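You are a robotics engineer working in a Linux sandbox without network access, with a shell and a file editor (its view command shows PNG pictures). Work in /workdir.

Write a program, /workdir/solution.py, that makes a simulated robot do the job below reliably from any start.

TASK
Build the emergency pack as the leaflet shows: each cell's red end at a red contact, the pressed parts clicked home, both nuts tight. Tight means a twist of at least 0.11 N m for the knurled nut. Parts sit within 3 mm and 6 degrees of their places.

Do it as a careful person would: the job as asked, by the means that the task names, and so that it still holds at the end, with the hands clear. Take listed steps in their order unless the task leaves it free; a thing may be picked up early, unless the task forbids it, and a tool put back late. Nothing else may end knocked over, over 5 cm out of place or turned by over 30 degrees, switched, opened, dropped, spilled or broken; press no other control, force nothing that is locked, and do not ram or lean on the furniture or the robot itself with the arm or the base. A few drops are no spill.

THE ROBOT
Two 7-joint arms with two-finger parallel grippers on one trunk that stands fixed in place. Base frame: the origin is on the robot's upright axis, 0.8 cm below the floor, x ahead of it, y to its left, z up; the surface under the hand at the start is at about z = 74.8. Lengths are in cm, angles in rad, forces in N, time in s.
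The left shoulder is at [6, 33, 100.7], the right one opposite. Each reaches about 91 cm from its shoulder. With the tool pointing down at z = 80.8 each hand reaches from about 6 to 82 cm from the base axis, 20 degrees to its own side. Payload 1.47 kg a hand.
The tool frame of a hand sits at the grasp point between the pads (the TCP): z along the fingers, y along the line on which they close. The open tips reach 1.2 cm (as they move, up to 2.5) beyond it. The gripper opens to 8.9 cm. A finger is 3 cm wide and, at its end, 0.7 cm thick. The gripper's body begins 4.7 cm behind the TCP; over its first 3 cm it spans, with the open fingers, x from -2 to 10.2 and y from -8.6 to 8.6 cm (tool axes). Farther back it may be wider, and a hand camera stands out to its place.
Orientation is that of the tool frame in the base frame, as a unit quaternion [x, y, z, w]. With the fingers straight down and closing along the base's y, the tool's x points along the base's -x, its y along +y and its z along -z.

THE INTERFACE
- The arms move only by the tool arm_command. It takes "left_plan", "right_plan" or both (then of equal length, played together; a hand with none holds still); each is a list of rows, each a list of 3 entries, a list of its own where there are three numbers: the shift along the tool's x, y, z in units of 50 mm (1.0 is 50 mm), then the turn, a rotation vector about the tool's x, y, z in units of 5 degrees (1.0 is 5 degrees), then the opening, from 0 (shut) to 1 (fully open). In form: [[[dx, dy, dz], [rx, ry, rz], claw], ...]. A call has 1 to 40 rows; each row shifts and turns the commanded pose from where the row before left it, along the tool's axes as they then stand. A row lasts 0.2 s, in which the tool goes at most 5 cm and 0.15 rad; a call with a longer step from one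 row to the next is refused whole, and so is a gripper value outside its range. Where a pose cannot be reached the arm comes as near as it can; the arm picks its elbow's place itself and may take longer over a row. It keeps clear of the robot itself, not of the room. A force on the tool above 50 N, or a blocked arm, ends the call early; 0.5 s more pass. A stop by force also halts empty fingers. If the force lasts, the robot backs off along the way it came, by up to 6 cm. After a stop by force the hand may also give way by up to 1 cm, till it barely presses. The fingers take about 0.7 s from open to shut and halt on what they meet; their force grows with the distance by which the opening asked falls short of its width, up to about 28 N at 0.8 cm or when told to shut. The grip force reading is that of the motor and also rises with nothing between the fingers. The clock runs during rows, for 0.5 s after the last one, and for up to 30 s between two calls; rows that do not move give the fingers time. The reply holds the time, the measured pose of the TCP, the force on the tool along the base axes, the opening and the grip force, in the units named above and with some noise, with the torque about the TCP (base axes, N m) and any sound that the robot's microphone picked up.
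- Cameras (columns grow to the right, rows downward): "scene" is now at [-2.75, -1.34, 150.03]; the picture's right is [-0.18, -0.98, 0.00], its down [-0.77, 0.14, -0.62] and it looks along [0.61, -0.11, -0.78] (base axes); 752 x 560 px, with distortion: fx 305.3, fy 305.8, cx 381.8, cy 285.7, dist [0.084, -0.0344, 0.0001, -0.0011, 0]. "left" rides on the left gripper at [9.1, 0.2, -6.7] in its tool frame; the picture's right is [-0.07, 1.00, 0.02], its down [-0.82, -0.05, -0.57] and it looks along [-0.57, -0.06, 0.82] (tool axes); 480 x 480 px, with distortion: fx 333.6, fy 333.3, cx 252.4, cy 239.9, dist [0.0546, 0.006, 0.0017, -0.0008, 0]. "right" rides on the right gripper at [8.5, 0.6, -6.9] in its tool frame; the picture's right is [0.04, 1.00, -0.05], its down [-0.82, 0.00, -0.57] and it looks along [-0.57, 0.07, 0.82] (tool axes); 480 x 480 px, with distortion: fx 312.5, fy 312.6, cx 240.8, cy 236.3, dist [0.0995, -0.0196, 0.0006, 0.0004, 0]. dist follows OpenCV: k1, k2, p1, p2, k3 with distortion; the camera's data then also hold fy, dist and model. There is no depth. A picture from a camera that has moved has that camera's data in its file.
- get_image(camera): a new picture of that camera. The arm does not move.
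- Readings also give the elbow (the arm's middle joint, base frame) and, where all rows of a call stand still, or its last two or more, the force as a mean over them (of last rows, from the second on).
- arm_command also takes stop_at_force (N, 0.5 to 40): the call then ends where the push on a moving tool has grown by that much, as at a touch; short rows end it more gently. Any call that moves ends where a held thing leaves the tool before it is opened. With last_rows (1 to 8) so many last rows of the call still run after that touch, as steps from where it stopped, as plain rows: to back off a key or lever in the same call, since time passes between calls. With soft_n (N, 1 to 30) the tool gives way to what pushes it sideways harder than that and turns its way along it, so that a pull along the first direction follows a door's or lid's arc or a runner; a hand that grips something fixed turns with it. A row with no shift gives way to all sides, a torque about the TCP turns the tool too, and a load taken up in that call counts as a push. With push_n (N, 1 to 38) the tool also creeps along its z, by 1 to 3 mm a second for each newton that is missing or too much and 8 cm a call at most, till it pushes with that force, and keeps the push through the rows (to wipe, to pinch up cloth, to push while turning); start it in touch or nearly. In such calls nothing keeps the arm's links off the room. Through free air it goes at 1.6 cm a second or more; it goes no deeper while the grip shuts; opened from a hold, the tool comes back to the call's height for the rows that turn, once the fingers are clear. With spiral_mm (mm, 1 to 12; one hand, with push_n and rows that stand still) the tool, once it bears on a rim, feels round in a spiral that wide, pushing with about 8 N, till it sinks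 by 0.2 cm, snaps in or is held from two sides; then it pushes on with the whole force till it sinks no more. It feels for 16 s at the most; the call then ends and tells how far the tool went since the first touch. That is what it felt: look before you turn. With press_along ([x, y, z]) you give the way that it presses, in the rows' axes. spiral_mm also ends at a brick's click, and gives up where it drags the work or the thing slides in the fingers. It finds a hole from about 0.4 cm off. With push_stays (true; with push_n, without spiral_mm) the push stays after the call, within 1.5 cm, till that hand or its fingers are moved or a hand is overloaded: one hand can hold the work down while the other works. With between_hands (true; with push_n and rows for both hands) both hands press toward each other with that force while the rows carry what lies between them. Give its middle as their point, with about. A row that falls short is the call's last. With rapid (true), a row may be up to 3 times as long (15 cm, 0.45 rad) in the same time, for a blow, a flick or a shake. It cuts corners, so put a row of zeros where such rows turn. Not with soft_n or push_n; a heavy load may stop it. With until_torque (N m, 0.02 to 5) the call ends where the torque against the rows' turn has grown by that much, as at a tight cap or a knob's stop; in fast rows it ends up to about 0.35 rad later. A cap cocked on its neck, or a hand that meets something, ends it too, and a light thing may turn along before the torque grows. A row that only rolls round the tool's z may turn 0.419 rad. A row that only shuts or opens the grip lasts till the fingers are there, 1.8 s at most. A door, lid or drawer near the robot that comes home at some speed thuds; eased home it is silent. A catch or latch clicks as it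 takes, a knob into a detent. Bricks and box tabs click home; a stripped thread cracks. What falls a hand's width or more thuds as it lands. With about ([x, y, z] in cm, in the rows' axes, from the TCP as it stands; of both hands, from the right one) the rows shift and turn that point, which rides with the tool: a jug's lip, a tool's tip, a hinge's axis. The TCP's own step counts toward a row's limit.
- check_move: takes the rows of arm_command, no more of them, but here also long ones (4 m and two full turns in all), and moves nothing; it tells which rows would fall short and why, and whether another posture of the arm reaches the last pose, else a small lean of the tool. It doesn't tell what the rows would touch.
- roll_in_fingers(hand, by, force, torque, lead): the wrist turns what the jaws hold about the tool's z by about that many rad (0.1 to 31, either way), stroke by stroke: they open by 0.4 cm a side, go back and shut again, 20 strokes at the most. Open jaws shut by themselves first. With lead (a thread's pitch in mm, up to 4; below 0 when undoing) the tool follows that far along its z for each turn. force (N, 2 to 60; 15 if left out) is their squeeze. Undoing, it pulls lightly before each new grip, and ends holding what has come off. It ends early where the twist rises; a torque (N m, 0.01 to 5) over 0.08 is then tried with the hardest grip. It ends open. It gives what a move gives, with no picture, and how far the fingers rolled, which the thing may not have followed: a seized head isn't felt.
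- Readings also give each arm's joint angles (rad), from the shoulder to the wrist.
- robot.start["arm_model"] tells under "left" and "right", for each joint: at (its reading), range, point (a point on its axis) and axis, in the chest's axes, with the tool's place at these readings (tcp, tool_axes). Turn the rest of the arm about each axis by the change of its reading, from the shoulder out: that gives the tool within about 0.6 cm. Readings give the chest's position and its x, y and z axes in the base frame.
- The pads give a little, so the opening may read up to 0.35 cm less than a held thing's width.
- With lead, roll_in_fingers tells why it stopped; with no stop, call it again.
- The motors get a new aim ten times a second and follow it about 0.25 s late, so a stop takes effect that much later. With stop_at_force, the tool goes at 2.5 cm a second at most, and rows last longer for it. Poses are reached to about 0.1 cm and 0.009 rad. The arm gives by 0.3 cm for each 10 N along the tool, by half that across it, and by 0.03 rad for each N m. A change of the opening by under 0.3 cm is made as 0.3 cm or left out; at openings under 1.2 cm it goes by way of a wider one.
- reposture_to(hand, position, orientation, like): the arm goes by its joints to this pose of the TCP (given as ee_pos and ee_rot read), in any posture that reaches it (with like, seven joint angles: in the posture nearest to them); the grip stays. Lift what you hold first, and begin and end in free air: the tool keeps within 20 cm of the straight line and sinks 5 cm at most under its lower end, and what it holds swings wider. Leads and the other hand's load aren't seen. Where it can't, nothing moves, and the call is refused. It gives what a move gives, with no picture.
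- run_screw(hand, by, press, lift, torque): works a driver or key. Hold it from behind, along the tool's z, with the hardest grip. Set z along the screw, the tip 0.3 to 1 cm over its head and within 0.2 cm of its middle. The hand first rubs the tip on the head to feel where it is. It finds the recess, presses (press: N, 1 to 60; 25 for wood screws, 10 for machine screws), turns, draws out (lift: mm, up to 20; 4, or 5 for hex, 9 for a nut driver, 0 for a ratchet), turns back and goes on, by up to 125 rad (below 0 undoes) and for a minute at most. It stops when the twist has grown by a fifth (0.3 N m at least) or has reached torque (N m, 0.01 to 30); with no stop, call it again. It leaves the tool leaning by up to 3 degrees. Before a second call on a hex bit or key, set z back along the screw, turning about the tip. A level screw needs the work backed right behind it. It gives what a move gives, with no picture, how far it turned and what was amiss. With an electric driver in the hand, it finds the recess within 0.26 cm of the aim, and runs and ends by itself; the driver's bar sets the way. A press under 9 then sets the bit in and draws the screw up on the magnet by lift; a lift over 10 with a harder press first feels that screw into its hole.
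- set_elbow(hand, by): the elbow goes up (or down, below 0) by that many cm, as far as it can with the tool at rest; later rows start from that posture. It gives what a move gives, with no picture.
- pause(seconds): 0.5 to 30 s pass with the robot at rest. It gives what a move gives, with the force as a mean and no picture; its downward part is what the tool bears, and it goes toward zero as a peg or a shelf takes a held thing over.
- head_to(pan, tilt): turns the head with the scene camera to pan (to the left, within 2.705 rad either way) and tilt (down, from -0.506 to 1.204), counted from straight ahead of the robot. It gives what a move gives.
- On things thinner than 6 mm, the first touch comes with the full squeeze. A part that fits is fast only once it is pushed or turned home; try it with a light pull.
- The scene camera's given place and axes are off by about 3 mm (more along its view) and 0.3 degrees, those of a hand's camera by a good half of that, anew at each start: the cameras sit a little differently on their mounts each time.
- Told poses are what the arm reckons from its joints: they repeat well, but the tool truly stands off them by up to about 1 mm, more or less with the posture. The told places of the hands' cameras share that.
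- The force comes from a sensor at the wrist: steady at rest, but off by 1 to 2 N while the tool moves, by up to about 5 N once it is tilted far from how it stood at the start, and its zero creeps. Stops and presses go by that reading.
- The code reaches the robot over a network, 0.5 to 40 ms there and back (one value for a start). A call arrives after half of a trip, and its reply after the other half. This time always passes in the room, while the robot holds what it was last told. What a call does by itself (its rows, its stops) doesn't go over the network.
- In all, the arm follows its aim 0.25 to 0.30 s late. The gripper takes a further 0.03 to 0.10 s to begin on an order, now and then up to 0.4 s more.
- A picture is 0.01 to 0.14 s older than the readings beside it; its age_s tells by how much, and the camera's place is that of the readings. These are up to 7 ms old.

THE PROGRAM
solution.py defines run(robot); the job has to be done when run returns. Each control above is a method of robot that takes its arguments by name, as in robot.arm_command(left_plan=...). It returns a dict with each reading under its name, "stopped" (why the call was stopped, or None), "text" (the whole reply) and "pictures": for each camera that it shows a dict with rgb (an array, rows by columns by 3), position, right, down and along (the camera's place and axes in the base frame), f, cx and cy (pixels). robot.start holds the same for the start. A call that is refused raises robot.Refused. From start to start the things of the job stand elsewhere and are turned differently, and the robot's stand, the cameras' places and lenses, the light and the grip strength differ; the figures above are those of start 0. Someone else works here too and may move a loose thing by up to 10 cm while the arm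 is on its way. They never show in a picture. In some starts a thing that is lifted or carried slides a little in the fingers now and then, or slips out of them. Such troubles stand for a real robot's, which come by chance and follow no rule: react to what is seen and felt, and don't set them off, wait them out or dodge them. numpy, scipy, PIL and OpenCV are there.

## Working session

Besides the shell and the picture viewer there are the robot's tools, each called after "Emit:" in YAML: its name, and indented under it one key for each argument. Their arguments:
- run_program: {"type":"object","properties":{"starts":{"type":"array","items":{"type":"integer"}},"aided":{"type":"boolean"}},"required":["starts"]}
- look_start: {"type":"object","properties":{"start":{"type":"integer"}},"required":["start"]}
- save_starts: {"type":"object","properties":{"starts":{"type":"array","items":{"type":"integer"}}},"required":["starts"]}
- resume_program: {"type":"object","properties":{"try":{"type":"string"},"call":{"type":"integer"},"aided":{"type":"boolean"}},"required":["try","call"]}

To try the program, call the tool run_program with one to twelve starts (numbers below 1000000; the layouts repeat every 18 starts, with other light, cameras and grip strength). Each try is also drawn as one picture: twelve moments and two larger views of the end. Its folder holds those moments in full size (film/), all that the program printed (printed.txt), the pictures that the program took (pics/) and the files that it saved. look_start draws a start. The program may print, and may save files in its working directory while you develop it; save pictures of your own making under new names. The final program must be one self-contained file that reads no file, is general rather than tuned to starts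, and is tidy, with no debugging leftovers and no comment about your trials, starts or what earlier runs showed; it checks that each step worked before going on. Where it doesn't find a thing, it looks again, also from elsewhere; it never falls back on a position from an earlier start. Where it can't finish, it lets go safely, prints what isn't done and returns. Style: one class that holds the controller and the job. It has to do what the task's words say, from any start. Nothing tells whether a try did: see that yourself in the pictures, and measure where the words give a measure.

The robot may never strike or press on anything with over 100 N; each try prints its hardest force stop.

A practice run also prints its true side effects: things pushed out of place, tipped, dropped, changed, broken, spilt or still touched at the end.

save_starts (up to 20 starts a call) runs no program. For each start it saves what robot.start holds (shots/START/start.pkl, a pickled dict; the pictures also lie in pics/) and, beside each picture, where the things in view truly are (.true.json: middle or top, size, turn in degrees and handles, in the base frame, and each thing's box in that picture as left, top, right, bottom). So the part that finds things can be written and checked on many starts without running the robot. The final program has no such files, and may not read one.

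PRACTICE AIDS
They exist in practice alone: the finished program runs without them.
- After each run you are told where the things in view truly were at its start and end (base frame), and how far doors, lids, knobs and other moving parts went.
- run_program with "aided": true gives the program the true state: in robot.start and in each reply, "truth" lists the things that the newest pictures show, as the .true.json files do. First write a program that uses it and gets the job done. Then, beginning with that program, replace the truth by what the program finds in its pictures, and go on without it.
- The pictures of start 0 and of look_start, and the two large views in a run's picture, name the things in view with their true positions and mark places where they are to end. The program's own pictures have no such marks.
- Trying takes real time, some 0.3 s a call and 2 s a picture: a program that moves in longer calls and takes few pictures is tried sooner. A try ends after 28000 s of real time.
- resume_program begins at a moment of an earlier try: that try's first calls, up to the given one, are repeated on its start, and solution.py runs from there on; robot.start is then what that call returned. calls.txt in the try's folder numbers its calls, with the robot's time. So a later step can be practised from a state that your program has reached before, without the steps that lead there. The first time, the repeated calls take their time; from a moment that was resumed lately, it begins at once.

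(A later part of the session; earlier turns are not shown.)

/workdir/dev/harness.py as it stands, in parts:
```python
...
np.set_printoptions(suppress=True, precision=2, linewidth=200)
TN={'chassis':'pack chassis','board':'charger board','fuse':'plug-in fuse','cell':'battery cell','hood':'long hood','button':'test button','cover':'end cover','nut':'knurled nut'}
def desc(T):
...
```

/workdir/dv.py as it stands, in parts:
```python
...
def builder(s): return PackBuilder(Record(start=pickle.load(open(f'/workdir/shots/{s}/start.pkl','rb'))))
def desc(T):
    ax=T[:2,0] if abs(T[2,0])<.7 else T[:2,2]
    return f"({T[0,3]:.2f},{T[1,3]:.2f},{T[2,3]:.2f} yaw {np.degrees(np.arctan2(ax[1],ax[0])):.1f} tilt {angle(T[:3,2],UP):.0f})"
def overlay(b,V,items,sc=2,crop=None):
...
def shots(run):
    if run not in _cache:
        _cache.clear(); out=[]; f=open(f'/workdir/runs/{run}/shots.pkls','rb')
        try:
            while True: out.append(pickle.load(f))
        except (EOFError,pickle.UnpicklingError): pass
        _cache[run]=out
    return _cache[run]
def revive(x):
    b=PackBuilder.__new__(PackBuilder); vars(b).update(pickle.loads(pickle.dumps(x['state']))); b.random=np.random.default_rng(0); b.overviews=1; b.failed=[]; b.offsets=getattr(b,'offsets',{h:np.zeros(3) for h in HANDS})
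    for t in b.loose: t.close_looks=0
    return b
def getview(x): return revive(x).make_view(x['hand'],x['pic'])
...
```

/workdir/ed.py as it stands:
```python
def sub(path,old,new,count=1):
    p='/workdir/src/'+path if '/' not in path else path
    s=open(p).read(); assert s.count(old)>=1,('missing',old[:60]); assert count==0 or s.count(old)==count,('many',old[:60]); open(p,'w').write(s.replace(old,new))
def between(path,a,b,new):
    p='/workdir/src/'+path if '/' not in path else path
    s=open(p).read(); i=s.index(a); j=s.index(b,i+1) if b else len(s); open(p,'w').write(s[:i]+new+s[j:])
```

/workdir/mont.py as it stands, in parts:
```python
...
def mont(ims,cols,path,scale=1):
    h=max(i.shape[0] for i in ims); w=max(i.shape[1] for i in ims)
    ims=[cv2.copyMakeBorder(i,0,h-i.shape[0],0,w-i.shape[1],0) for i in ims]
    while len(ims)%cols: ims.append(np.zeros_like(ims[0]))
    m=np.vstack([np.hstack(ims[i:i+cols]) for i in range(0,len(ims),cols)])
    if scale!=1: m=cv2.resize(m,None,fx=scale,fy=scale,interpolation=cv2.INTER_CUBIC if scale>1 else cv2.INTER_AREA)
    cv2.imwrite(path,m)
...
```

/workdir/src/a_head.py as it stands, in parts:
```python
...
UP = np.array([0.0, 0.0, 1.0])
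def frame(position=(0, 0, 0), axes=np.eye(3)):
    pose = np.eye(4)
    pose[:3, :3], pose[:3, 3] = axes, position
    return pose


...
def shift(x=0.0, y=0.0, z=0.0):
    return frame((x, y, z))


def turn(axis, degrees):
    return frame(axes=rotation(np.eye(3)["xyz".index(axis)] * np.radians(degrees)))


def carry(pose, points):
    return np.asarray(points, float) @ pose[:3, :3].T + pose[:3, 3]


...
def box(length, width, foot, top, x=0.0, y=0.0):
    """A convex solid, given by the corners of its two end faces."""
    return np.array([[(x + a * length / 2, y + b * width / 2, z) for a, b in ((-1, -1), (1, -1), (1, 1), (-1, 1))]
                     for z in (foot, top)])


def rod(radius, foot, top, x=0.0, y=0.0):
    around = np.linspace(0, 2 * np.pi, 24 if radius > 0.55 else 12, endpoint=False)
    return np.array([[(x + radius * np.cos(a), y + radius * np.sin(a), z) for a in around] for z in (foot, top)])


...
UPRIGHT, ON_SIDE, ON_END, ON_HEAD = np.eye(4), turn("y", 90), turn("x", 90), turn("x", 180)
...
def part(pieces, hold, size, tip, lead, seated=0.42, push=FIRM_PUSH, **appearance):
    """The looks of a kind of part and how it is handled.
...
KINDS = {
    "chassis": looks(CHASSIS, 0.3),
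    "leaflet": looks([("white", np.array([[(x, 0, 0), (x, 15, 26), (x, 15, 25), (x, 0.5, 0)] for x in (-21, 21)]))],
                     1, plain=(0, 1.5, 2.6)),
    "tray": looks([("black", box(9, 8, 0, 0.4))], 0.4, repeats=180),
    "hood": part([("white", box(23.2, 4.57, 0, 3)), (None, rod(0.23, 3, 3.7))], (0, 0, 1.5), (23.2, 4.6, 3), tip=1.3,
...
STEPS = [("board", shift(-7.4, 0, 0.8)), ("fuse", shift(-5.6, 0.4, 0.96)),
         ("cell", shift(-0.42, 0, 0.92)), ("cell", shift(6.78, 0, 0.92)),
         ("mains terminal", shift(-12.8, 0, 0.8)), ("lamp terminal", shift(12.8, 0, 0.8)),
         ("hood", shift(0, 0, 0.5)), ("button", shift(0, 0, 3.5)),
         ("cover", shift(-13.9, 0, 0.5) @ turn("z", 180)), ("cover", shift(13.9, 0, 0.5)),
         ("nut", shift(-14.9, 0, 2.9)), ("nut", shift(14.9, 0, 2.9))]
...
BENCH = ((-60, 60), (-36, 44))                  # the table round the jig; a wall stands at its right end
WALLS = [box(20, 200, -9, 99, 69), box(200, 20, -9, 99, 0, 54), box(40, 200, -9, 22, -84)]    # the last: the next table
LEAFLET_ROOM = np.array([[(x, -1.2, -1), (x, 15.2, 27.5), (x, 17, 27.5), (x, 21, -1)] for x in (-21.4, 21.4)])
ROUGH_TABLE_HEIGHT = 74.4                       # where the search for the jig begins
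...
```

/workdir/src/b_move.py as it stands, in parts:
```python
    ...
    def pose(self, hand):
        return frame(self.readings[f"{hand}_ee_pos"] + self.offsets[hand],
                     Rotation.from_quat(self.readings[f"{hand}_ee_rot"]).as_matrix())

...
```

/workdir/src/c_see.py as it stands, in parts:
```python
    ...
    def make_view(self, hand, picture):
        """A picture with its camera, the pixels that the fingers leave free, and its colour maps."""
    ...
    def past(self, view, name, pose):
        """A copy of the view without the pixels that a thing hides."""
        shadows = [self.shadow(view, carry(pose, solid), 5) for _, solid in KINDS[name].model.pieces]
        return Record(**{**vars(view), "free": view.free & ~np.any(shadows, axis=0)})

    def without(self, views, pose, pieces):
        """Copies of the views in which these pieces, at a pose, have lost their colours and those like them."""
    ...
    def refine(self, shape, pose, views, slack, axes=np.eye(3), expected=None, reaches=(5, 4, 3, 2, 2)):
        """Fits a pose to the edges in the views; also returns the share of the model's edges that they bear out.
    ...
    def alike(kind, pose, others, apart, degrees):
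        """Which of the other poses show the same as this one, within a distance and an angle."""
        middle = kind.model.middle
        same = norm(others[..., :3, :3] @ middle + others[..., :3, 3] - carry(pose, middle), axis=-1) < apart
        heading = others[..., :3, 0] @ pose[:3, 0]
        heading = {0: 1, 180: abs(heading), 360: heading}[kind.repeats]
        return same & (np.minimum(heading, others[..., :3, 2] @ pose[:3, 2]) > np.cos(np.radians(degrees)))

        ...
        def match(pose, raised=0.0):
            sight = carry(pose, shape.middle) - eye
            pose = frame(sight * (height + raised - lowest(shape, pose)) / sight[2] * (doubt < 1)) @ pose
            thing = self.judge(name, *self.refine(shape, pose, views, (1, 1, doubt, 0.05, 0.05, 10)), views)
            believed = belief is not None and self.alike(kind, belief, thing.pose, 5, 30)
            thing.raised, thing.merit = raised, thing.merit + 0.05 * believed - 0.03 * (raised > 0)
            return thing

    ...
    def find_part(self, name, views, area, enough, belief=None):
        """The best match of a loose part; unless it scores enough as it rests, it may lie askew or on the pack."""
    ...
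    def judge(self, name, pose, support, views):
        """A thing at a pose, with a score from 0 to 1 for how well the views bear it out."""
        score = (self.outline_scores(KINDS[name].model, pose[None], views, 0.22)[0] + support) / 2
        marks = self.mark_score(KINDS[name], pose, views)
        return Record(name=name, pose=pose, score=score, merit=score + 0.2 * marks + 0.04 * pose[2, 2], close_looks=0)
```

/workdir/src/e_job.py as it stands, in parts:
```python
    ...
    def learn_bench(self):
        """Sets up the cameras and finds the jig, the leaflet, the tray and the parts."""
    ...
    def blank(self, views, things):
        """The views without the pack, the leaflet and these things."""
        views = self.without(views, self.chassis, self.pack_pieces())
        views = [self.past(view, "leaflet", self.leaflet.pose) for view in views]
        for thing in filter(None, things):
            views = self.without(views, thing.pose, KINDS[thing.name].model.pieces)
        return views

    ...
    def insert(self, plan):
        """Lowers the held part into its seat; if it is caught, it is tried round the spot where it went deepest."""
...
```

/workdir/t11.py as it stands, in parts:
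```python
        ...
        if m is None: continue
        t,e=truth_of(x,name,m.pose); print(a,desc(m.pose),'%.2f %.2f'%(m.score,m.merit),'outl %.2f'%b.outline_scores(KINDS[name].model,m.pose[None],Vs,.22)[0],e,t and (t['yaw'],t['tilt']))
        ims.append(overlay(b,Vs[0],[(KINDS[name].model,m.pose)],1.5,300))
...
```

View /workdir/runs/025_start76/film.png

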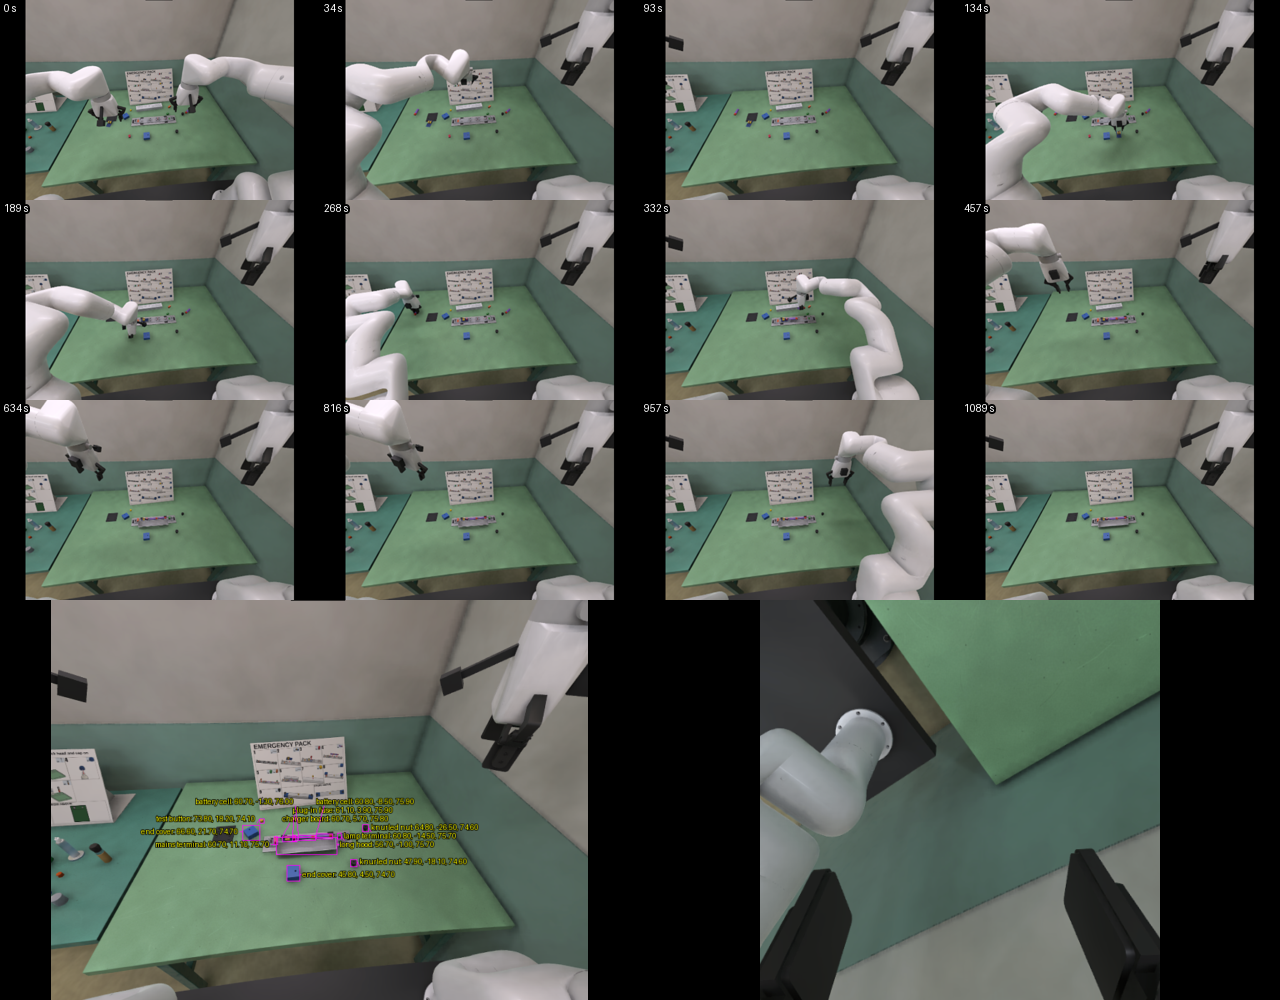

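```bash
cd /workdir; rm -rf src_026; cp -r src src_026; cp solution.py dev/final_025.py; ls runs/025_start76 runs/025_start76/film; ls runs/025_start76/pics | wc -l; grep -n -i "left the tool\|thud" runs/025_start76/calls.txt | head; sed -n 1,5p runs/025_start76/calls.txt | cut -c1-250
```

```text
runs/025_start76:
calls.txt
film
film.png
pics
printed.txt
solution.py

runs/025_start76/film:
00_0s.png
01_34s.png
02_93s.png
03_134s.png
04_189s.png
05_268s.png
06_332s.png
07_457s.png
08_634s.png
09_816s.png
10_957s.png
11_1089s.png
256
1 2.0 s reposture_to
2 3.5 s reposture_to
3 5.0 s reposture_to
4 7.3 s reposture_to
5 8.4 s arm_command
```

```bash
cd /workdir && ls runs/025_start76/pics/*.png | sed -n 50,66p | xargs -n1 basename | tr '\n' ' '; cat mont.py; awk '$2>370 && $2<460' runs/025_start76/calls.txt | tr '\n' ';' | cut -c1-2500
```

```text
338_right.png 340_right.png 356_right.png 358_right.png 362_right.png 368_right.png 370_right.png 381_right.png 391_left.png 393_left.png 412_left.png 414_left.png 418_left.png 429_right.png 432_right.png 439_left.png 442_left.png import sys,pickle,cv2,numpy as np
def mont(ims,cols,path,scale=1):
    h=max(i.shape[0] for i in ims); w=max(i.shape[1] for i in ims)
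    ims=[cv2.copyMakeBorder(i,0,h-i.shape[0],0,w-i.shape[1],0) for i in ims]
    while len(ims)%cols: ims.append(np.zeros_like(ims[0]))
    m=np.vstack([np.hstack(ims[i:i+cols]) for i in range(0,len(ims),cols)])
    if scale!=1: m=cv2.resize(m,None,fx=scale,fy=scale,interpolation=cv2.INTER_CUBIC if scale>1 else cv2.INTER_AREA)
    cv2.imwrite(path,m)
if __name__=='__main__':
    import glob
    S=pickle.load(open(glob.glob(f'/workdir/runs/{sys.argv[1]}*/shots.pkl')[0],'rb'))
    idx=eval(sys.argv[2]); cols=int(sys.argv[3]); sc=float(sys.argv[4])
    ims=[]
    for i in idx:
        im=S[i]['pic']['rgb'][:,:,::-1]
        if S[i]['cam']!='scene': im=im[::-1,::-1]
        im=im.copy(); cv2.putText(im,f"{i} {S[i]['name']}",(5,470),0,0.5,(0,255,255),1); ims.append(im)
    mont(ims,cols,'/workdir/v/'+(sys.argv[5] if len(sys.argv)>5 else 'a')+'.png',sc)
233 371.8 s arm_command;234 372.8 s arm_command;235 374.1 s arm_command;236 375.5 s arm_command;237 376.8 s arm_command;238 378.2 s arm_command;239 379.5 s arm_command;240 383.1 s arm_command;241 385.6 s arm_command;242 386.8 s arm_command;243 388.6 s arm_command;244 389.8 s arm_command;245 390.8 s arm_command;246 393.6 s reposture_to;247 396.4 s reposture_to;248 397.6 s arm_command;249 400.1 s reposture_to;250 402.6 s reposture_to;251 403.7 s arm_command;252 403.8 s get_image;253 405.4 s arm_command;254 405.4 s get_image;255 406.7 s arm_command;256 410.7 s arm_command;257 412.1 s arm_command;258 412.1 s get_image;259 413.9 s arm_command;260 414.9 s arm_command;261 417.0 s arm_command;262 418.2 s arm_command;263 418.2 s get_image;264 420.1 s arm_command;265 420.1 s get_image;266 422.2 s arm_command;267 424.6 s arm_command;268 425.3 s arm_command;269 426.3 s arm_command;270 428.5 s arm_command;271 429.3 s arm_command;272 430.3 s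 arm_command;273 431.6 s arm_command;274 432.4 s arm_command;275 433.4 s arm_command;276 436.5 s arm_command;277 437.6 s arm_command;278 438.8 s arm_command;279 439.9 s arm_command;280 441.1 s arm_command;281 442.2 s arm_command;282 443.5 s arm_command;283 444.7 s arm_command;284 445.8 s arm_command;285 447.0 s arm_command;286 448.5 s arm_command;287 449.7 s arm_command;288 451.6 s arm_command;289 451.6 s get_image;290 452.7 s arm_command;291 454.1 s arm_command;292 457.4 s reposture_to;293 459.8 s reposture_to;
```

```bash
cd /workdir && sed -n 385,440p runs/025_start76/calls.txt | tr '\n' ';'; python3 - <<'E'
import cv2,glob,json
from mont import mont
d='runs/025_start76/pics/'
ims=[cv2.imread(glob.glob(d+f'{n}_*.png')[0]) for n in (393,414,418,439)]
fs=sorted(glob.glob(d+'4[4-5]*_left.png')); print(fs)
ims+=[cv2.imread(f) for f in fs[1:3]]
mont(ims,3,'v/a.png',.85)
E
```

```text
385 596.2 s reposture_to;386 597.3 s arm_command;387 597.4 s get_image;388 599.1 s reposture_to;389 600.8 s reposture_to;390 602.0 s arm_command;391 604.0 s reposture_to;392 605.1 s arm_command;393 606.7 s arm_command;394 606.7 s get_image;395 608.5 s reposture_to;396 609.7 s arm_command;397 609.7 s get_image;398 611.7 s reposture_to;399 612.8 s arm_command;400 612.9 s get_image;401 614.6 s reposture_to;402 615.8 s arm_command;403 615.8 s get_image;404 634.1 s reposture_to;405 636.0 s reposture_to;406 637.1 s arm_command;407 639.1 s reposture_to;408 640.3 s arm_command;409 640.3 s get_image;410 642.2 s reposture_to;411 643.3 s arm_command;412 643.4 s get_image;413 645.2 s reposture_to;414 646.9 s reposture_to;415 648.0 s arm_command;416 650.0 s reposture_to;417 651.2 s arm_command;418 651.2 s get_image;419 653.1 s reposture_to;420 654.2 s arm_command;421 654.3 s get_image;422 656.5 s reposture_to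;423 657.9 s reposture_to;424 659.0 s arm_command;425 659.1 s get_image;426 661.7 s reposture_to;427 662.8 s arm_command;428 662.9 s get_image;429 680.6 s reposture_to;430 682.5 s reposture_to;431 683.6 s arm_command;432 685.6 s reposture_to;433 686.8 s arm_command;434 686.8 s get_image;435 688.7 s reposture_to;436 689.9 s arm_command;437 689.9 s get_image;438 691.7 s reposture_to;439 693.3 s reposture_to;440 694.5 s arm_command;['runs/025_start76/pics/442_left.png', 'runs/025_start76/pics/445_left.png', 'runs/025_start76/pics/448_left.png']
```

View /workdir/v/a.png

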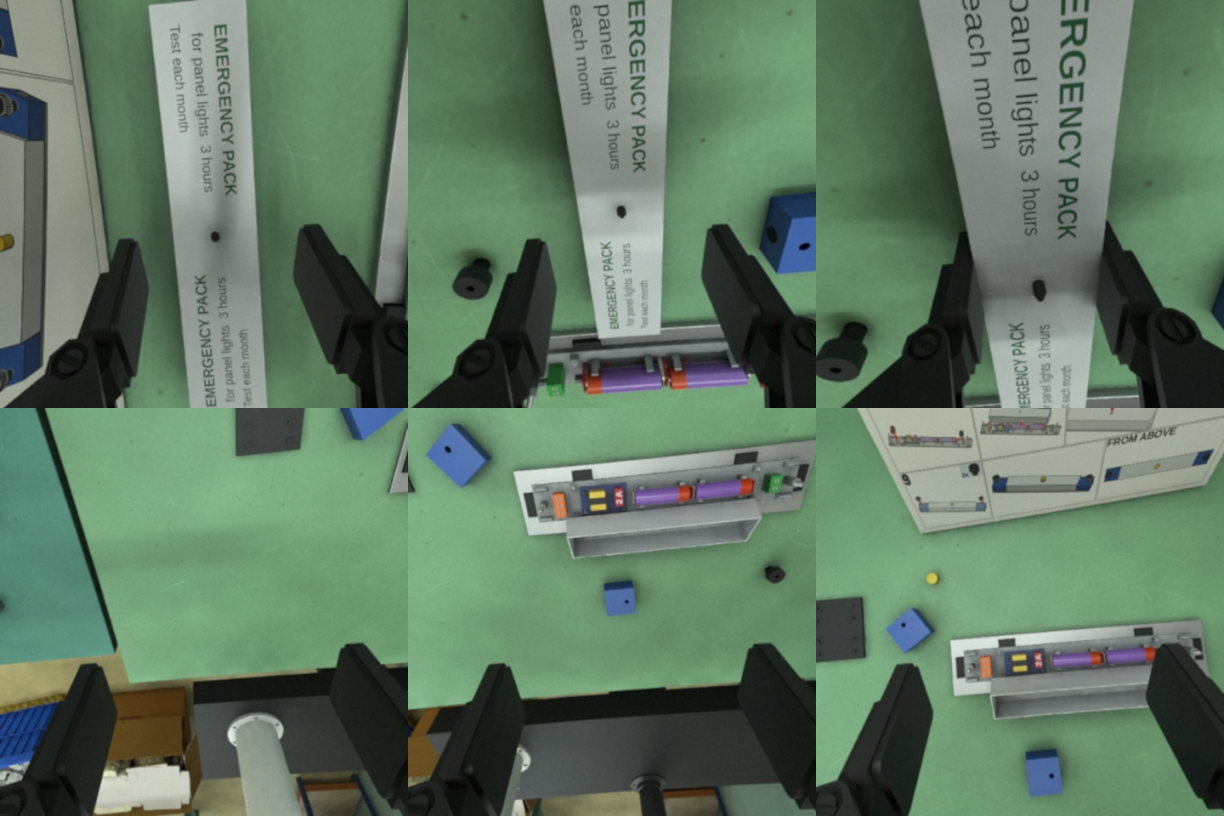

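Emit:
save_starts:
  starts: [76]

```text
shots/76: start.pkl, pics/000_scene.true.json, pics/000_right.true.json, pics/000_left.true.json
```

```bash
cd /workdir && cat runs/025_start76/pics/445_left.json; ls runs/025_start76/pics | head -24 | tr '\n' ' '; cat dev/drop.py; cat t1b.py
```

```text
{"position": [68.8, 6.06, 111.84], "right": [-0.0819, -0.9963, 0.0263], "down": [-0.8466, 0.0835, 0.5257], "along": [-0.5259, 0.0207, -0.8503], "f": 333.6, "cx": 228.7, "cy": 225.7, "fy": 334.0, "dist": [0.0564, -0.0128, 0.0018, -0.0019, 0], "model": "radial", "age_s": 0.023}000_left.json 000_left.png 000_right.json 000_right.png 000_scene.json 000_scene.png 011_right.json 011_right.png 015_right.json 015_right.png 022_left.json 022_left.png 026_left.json 026_left.png 030_left.json 030_left.png 034_left.json 034_left.png 038_left.json 038_left.png 040_left.json 040_left.png 049_right.json 049_right.png class Drop(Dev):
    """lets chosen parts fall over the pack, once each"""
    def sight_pack(s,hand,hover,*a,**k):
        arm=s.arms[hand]; i=len(s.mounted)
        if not hasattr(s,'rng'):
            seed=int(s.robot.start['pictures']['left']['rgb'].astype(int).sum()); s.rng=np.random.default_rng(seed+SALT); s.todo=set(s.rng.choice(12,DROPS,replace=False))
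        if arm.load and i in s.todo:
            s.todo.remove(i); plan=arm.load
            d=s.chassis[:3,:3]@s.rng.uniform((-3,-2,0),(3,2,1.5))
            s.travel(hand,frame(d)@hover); arm.load=None; s.set_fingers(hand,s.opening(hand)+1); s.forget(plan.thing)
            s.glide(hand,shift(z=3)@arm.aim,still=10); s.what='dropped '+plan.thing.name; s.look(hand)
            s.log('DROP',plan.thing.name,[(carry(inv(s.chassis),t['centre']),t['tilt']) for t in s.truth if t['name']==TN.get(plan.thing.name,plan.thing.name)])
            raise RuntimeError('dropped on purpose')
        return super().sight_pack(hand,hover,*a,**k)
SALT,DROPS=0,5
def run(robot):
    b=Drop(robot); b.build(); b.log('end',len(b.mounted),'real %.0f'%(time.time()-b.t0))
# survey replay against the layout tables; also the score of a second (false) match of each kind
from t2 import *
import os
W={}
def lay(s):
    f=f'/tmp/lay{s}.pkl'
    if not os.path.exists(f): pickle.dump([(t.name,carry(t.pose,KINDS[t.name].model.middle)[:2]) for t in world(s).loose],open(f,'wb'))
    return pickle.load(open(f,'rb'))
def survey(run):
    S=shots(run); b=revive(S[min(10,len(S)-1)]); views=[]
    for x in S[:6]: b.readings=x['state']['readings']; views.append(b.make_view(x['hand'],x['pic']))
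    return b,views
if __name__=='__main__':
  for run in sys.argv[1:]:
    b,views=survey(run); t0=time.time(); L=lay(int(run.split('start')[1])%18)
    c=b.find("chassis", views, (np.eye(4), ((40, 85), (-35, 35))), ROUGH_TABLE_HEIGHT, doubt=1)
    b.find_parts(views); out=[]
    for th in b.loose:
        e=min([norm(p-carry(th.pose,KINDS[th.name].model.middle)[:2]) for n,p in L if n==th.name],default=-1)
        if e>.9 or th.score<.66: out.append(f"{th.name[:4]} sc{th.score:.2f} e{e:.1f} t{angle(th.pose[:3,2],UP):.0f}")
    false=[]
    for n in SEARCH_ORDER:
        V=b.blank(views,[b.tray]+[t for t in b.loose if SEARCH_ORDER.index(t.name)<=SEARCH_ORDER.index(n)]); f=b.find(n,V,(b.chassis,BENCH),b.table)
        m=min([t.merit for t in b.loose if t.name==n],default=0)
        if f.score>.5 or m-f.merit<.2: false.append(f"{n[:4]}{f.score:.2f}/{m-f.merit:.2f}@{min(L,key=lambda l:norm(l[1]-f.pose[:2,3]))[0][:4] if min(norm(l[1]-f.pose[:2,3]) for l in L)<3 else carry(inv(b.chassis),f.pose[:3,3])[:2].round()}")
    print(run,len(b.loose),'ch %.2f %.1f'%(c.score,norm((c.pose-b.chassis)[:3])),*out,'|',*false,flush=True)
```

```bash
cd /workdir && export OMP_NUM_THREADS=1 && cat > /tmp/e.py <<'E'
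import sys; sys.path.insert(0,'/workdir')
from ed import *
between('a_head.py','    "hood": part(','    "cover": part(','''    "hood": part([("white", box(23.2, 4.57, 0, 3)), (None, rod(0.23, 3, 3.7)), (None, box(22.8, 4.15, -0.01, 0))],
                 (0, 0, 1.5), (23.2, 4.6, 3), tip=1.3, repeats=180, lead=2.8, seated=0.45,
                 marks=[((0, 0, 3.3), UP, 0.3, -0.25), *[((0, 0, 3.4), (0, y, 0), 0.25, -0.25) for y in (-1, 1)]],
                 rests=(UPRIGHT, ON_END, turn("x", 162))),
''')
E
python3 /tmp/e.py; cat > t27.py <<'E'
from dv import *
import os
d='runs/025_start76/pics/'
def pic(f):
    p=json.load(open(f[:-4]+'.json')); p['rgb']=cv2.imread(f)[:,:,::-1]; return ('left' if 'left' in f else 'right'),p
fs=sorted(glob.glob(d+'*.png'),key=lambda f:int(os.path.basename(f).split('_')[0]))[3:]
def load():
    b=builder(76)
    if os.path.exists('/tmp/b76.pkl'): vars(b).update(pickle.load(open('/tmp/b76.pkl','rb')))
    else:
        b.swing=lambda *a:0; b.align_hands=lambda:0; b.overview=lambda:[b.make_view(*pic(f)) for f in fs[:6]]
        b.learn_bench(); pickle.dump({k:v for k,v in vars(b).items() if not callable(v) and k!='robot'},open('/tmp/b76.pkl','wb'))
    b.mounted=STEPS[:6]; b.loose=[t for t in b.loose if t.name in('cover','nut','button')]; return b
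if __name__=='__main__':
  b=load(); k=fs.index(d+'429_right.png'); ims=[]; print(desc(b.chassis))
  for j in range(4):
    Vs=[b.make_view(*pic(f)) for f in fs[k+6*j:k+6*j+6]]; Vb=b.blank(Vs,[b.tray])
    for en in (0,.95):
        t0=time.time(); th=b.find_part('hood',Vb,(b.chassis,BENCH),en); print(j,en,desc(th.pose),carry(th.pose,(0,0,1.85)),'%.2f %.2f'%(th.score,th.merit),'%.0fs'%(time.time()-t0))
        if j<2: ims+=[overlay(b,Vs[4],[(KINDS['hood'].model,th.pose)],2,560)[130:430]]
  mont(ims,2,'v/a.png')
E
python3 t27.py
```

```text
(60.83,-1.72,74.13 yaw -90.0 tilt 0)
0 0 (56.66,-1.11,74.34 yaw 90.5 tilt 0) [56.66 -1.11 76.19] 0.53 0.41 4s
0 0.95 (93.18,17.90,73.54 yaw -175.8 tilt 0) [93.18 17.9  75.39] 0.49 0.53 9s
1 0 (97.04,18.22,73.54 yaw -175.7 tilt 0) [97.04 18.22 75.39] 0.47 0.51 3s
1 0.95 (97.01,18.22,73.54 yaw -175.7 tilt 0) [97.01 18.22 75.39] 0.47 0.51 9s
2 0 (93.77,17.97,73.54 yaw -175.7 tilt 0) [93.77 17.97 75.39] 0.52 0.39 3s
2 0.95 (93.77,17.97,73.54 yaw -175.7 tilt 0) [93.77 17.97 75.39] 0.52 0.39 9s
3 0 (96.32,18.15,73.54 yaw -175.7 tilt 0) [96.32 18.15 75.39] 0.48 0.52 3s
3 0.95 (95.22,18.07,73.54 yaw -175.7 tilt 0) [95.22 18.07 75.39] 0.48 0.52 8s
```

View /workdir/v/a.png

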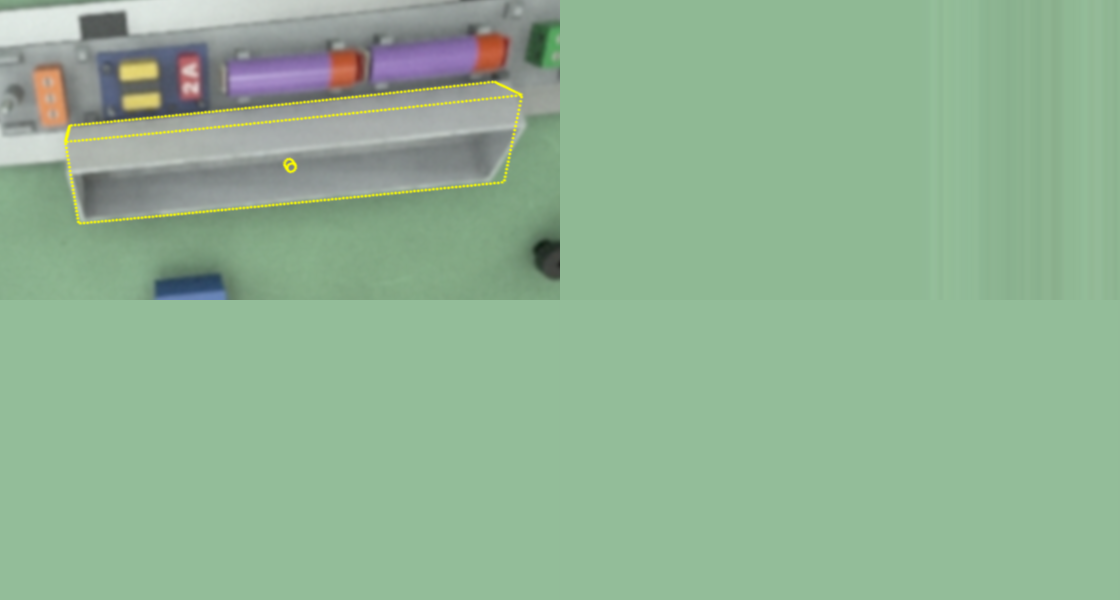

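```bash
cd /workdir && export OMP_NUM_THREADS=1 && python3 - <<'E'
import glob,re
out=[]
for f in sorted(glob.glob('runs/0[12][0347]_*/log.txt')):
    t0=None
    for l in open(f):
        m=re.match(r'(\d+)/\d+ t(\d+)\s+take \w+ (\w+)',l)
        if m: t0=m.groups()
        m=re.match(r'(\d+)/\d+ t(\d+).*left the tool.* z ([\d.]+)',l)
        if m and t0: z=(int(m[1])-int(t0[0]),t0[2][:3],m[3]); t0=None; out.append([f[5:8]+f[14:16],*z])
        m=re.match(r'.*TROUBLE (\w+)',l)
        if m and out and len(out[-1])==4: out[-1].append(m[1])
print('; '.join(' '.join(map(str,o)) for o in out))
E
cat > /tmp/x.py <<'E'
import sys; sys.path.insert(0,'/workdir')
from t27 import *
b=load(); k=fs.index(d+'429_right.png'); Vs=[b.make_view(*pic(f)) for f in fs[k:k+6]]; Vb=b.blank(Vs,[b.tray]); ims=[]
T=shift(93.18,17.9,73.54)@turn('z',-175.8); M=KINDS['hood'].model
for i in (3,4):
    V=Vb[i]; ims.append(overlay(b,V,[(M,T)],.625)); W=Record(**{**vars(V),'image':np.dstack([V.colours[...,6]*1.5+40*V.free]*3).astype(np.float32)}); ims.append(overlay(b,W,[(M,T)],.625))
mont(ims,4,'v/a.png'); print(desc(inv(b.leaflet.pose)@T))
E
python3 /tmp/x.py
```

```text
01736 2 mou 82.25 board; 01736 4 mou 85.22 mains; 01741 4 mou 85.46 fuse; 01741 1 mov 81.66 cell; 01741 4 mov 82.05 fuse; 01742 4 mou 85.12 cover; 01744 4 mou 86.81 fuse; 02021 3 mov 84.92 board; 02021 3 mov 83.68 cell; 02021 3 mou 84.33 cover; 02034 3 mou 84.97 cell; 02039 3 mou 82.91 cell; 02039 3 mou 85.85 mains; 02039 3 mou 85.80 nut; 02040 4 mou 85.67 cover; 02041 5 mou 85.09 fuse; 02041 5 mov 93.40 fuse; 02041 4 mou 85.15 cell; 02353 10 mou 83.90 board; 02353 2 mou 80.50 hood; 02355 4 mov 85.43 cover; 02358 5 mou 82.82 board; 02358 5 mou 84.82 cell; 02358 2 mov 82.04 hood; 02358 4 mou 84.83 cover; 02358 8 mov 91.62 cover; 02361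 4 mou 84.89 board; 02361 5 mou 85.36 cell; 02361 4 mou 84.88 cover; 02362 6 mov 85.16 cell; 02465 5 mov 80.36 cell; 02465 2 mou 81.91 hood; 02465 6 mov 80.15 cover; 02465 5 mou 84.23 cover; 02465 4 mou 84.10 cover; 02469 4 mou 83.92 cell; 02469 4 mou 84.04 cell; 02470 4 mou 86.82 hood
(-18.56,12.14,-0.50 yaw -89.9 tilt 0)
```

View /workdir/v/a.png

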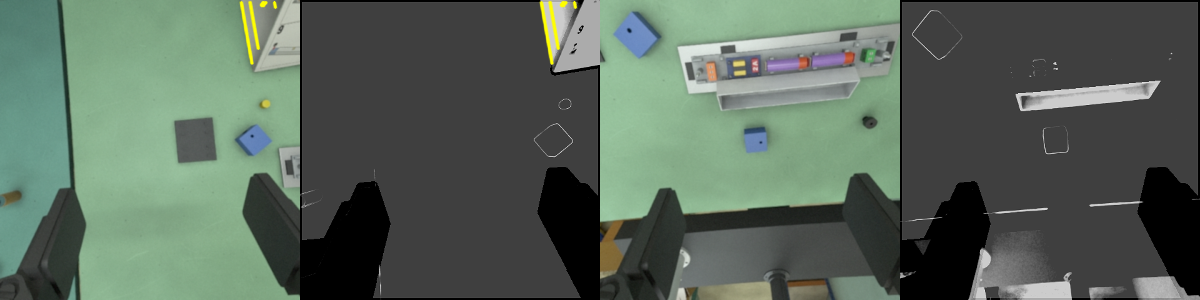

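```bash
cd /workdir && export OMP_NUM_THREADS=1 && cat > /tmp/e.py <<'E'
import sys; sys.path.insert(0,'/workdir')
from ed import *
sub('a_head.py','LEAFLET_ROOM =','LEAFLET_FOOT = box(42.4, 22, 0, 0.5, 0, 11.5)\nLEAFLET_ROOM =')
sub('e_job.py','''        views = [self.past(view, "leaflet"''','''        views = self.without(views, self.leaflet.pose, [("white", LEAFLET_FOOT)])
        views = [self.past(view, "leaflet"''')
E
python3 /tmp/e.py; grep "hood" runs/021_start0/log.txt | tail -n +5 | cut -c1-110 | head -12; cat > t28.py <<'E'
from t27 import *
K=KINDS['hood']; M=K.model
def cases():
    b=load(); k=fs.index(d+'429_right.png')
    for j in range(2): yield b,[b.make_view(*pic(f)) for f in fs[k+6*j:k+6*j+6]]
    S=shots('021_start0'); i=[i for i,x in enumerate(S) if x['what']=='dropped hood'][0]; b=revive(S[i+1])
    print([(t['centre'],t['yaw'],t['tilt']) for x in S[i:i+7] for t in x['truth'] if t['name']=='long hood'][:1])
    yield b,[getview(x) for x in S[i+1:i+7]]
if __name__=='__main__':
  ims=[]
  for b,Vs in cases():
    Vb=b.blank(Vs,[b.tray]); th=b.find_part('hood',Vb,(b.chassis,BENCH),.8); print(desc(th.pose),carry(th.pose,(0,0,1.85)),'%.2f %.2f'%(th.score,th.merit))
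    ims+=[overlay(b,Vs[4],[(M,th.pose)],1.4,400)[100:300]]
    t0=time.time(); c=np.array([0,0,1.5])
    P=[th.pose@frame(c)@shift(0,y,z)@turn('x',r)@frame(-c) for y in (-1.2,-.6,0,.6,1.2) for z in (-1,0,1) for r in range(0,360,15)]
    J=sorted((b.judge('hood',*b.refine(M,p,Vb,(1,1,1,10,10,10)),Vb) for p in P),key=lambda j:-j.merit); seen=[]
    for j in J:
        if not any(b.alike(K,j.pose,o.pose,.5,8) for o in seen):
            seen.append(j); print('   ',desc(j.pose),carry(j.pose,(0,0,1.85)),'%.2f %.2f sup %.2f'%(j.score,j.merit,b.refine(M,j.pose,Vb,(.001,)*6)[1]))
            if len(seen)==4: break
    print('  %.0fs'%(time.time()-t0)); ims+=[overlay(b,Vs[4],[(M,j.pose)],1.4,400)[100:300] for j in seen[:2]]
  mont(ims,3,'v/a.png')
E
python3 t28.py
```

```text
540/92 t840  inspect hood left (70.69,3.20,74.75 yaw 83.1 tilt 0.0) d 0.2 sc [0.98] err [-0.01 -0.1  -0.06] ty
544/93 t848   held hood first [-0.02  0.   -0.02] [-0.   0.3 -0.1] sup 0.90 err [ 0.04 -0.06 -0.14] tyaw 83.0 
552/94 t858 DROP hood [(array([ 0.63, -0.04,  2.74]), 2)]
552/94 t858 TROUBLE hood dropped on purpose
626/112 t967 parts hood0.59[97. 13.] cover0.88[50. 28.] cover0.96[ 37. -40.] butto0.95[ 58. -45.] nut0.84[ 49.
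626/112 t967 TROUBLE hood no hand can take it where it lies
650/118 t1006 parts hood0.51[95. 14.] cover0.93[50. 28.] cover0.89[ 37. -40.] butto0.95[ 58. -45.] nut0.90[ 75
650/118 t1006 TROUBLE hood no hand can take it where it lies
724/136 t1127 parts hood0.61[93. 13.] cover0.92[50. 28.] cover0.89[ 37. -40.] butto0.96[ 58. -45.] nut0.90[ 75
724/136 t1127 TROUBLE hood no hand can take it where it lies
(56.66,-1.10,74.34 yaw 90.5 tilt 0) [56.66 -1.1  76.19] 0.53 0.41
    (57.59,-1.13,75.25 yaw 90.3 tilt 35) [56.53 -1.15 76.76] 0.70 0.55 sup 0.87
    (57.37,-1.06,74.68 yaw 90.5 tilt 31) [56.41 -1.06 76.26] 0.67 0.51 sup 0.81
    (53.42,-1.16,74.61 yaw 92.5 tilt 108) [55.18 -1.14 74.04] 0.69 0.50 sup 0.72
    (56.84,-1.00,75.23 yaw 91.2 tilt 72) [55.07 -1.02 75.79] 0.62 0.49 sup 0.55
  12s
(56.67,-0.79,74.34 yaw 90.7 tilt 0) [56.67 -0.79 76.19] 0.50 0.36
    (57.61,-0.81,75.29 yaw 90.6 tilt 35) [56.56 -0.81 76.81] 0.65 0.51 sup 0.81
    (57.34,-0.92,74.59 yaw 90.3 tilt 30) [56.41 -0.94 76.18] 0.65 0.50 sup 0.79
    (53.93,-0.92,76.10 yaw 90.6 tilt 108) [55.68 -0.9  75.51] 0.62 0.44 sup 0.60
    (56.72,-0.85,77.08 yaw 90.6 tilt 160) [56.08 -0.87 75.34] 0.47 0.43 sup 0.50
  13s
[([58.8, -7.4, 78.1], 89.0, 2)]
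(61.90,-7.73,77.54 yaw -87.9 tilt 90) [60.05 -7.8  77.54] 0.29 0.42
    (61.58,-7.70,76.80 yaw -87.8 tilt 59) [59.99 -7.74 77.76] 0.25 0.43 sup 0.27
    (59.75,-7.70,75.80 yaw -86.9 tilt 17) [59.21 -7.7  77.57] 0.16 0.38 sup 0.32
    (59.75,-7.79,75.07 yaw -87.7 tilt 16) [59.24 -7.77 76.85] 0.16 0.37 sup 0.31
    (61.80,-7.71,77.59 yaw -88.1 tilt 75) [60.02 -7.78 78.06] 0.17 0.34 sup 0.31
  12s
```

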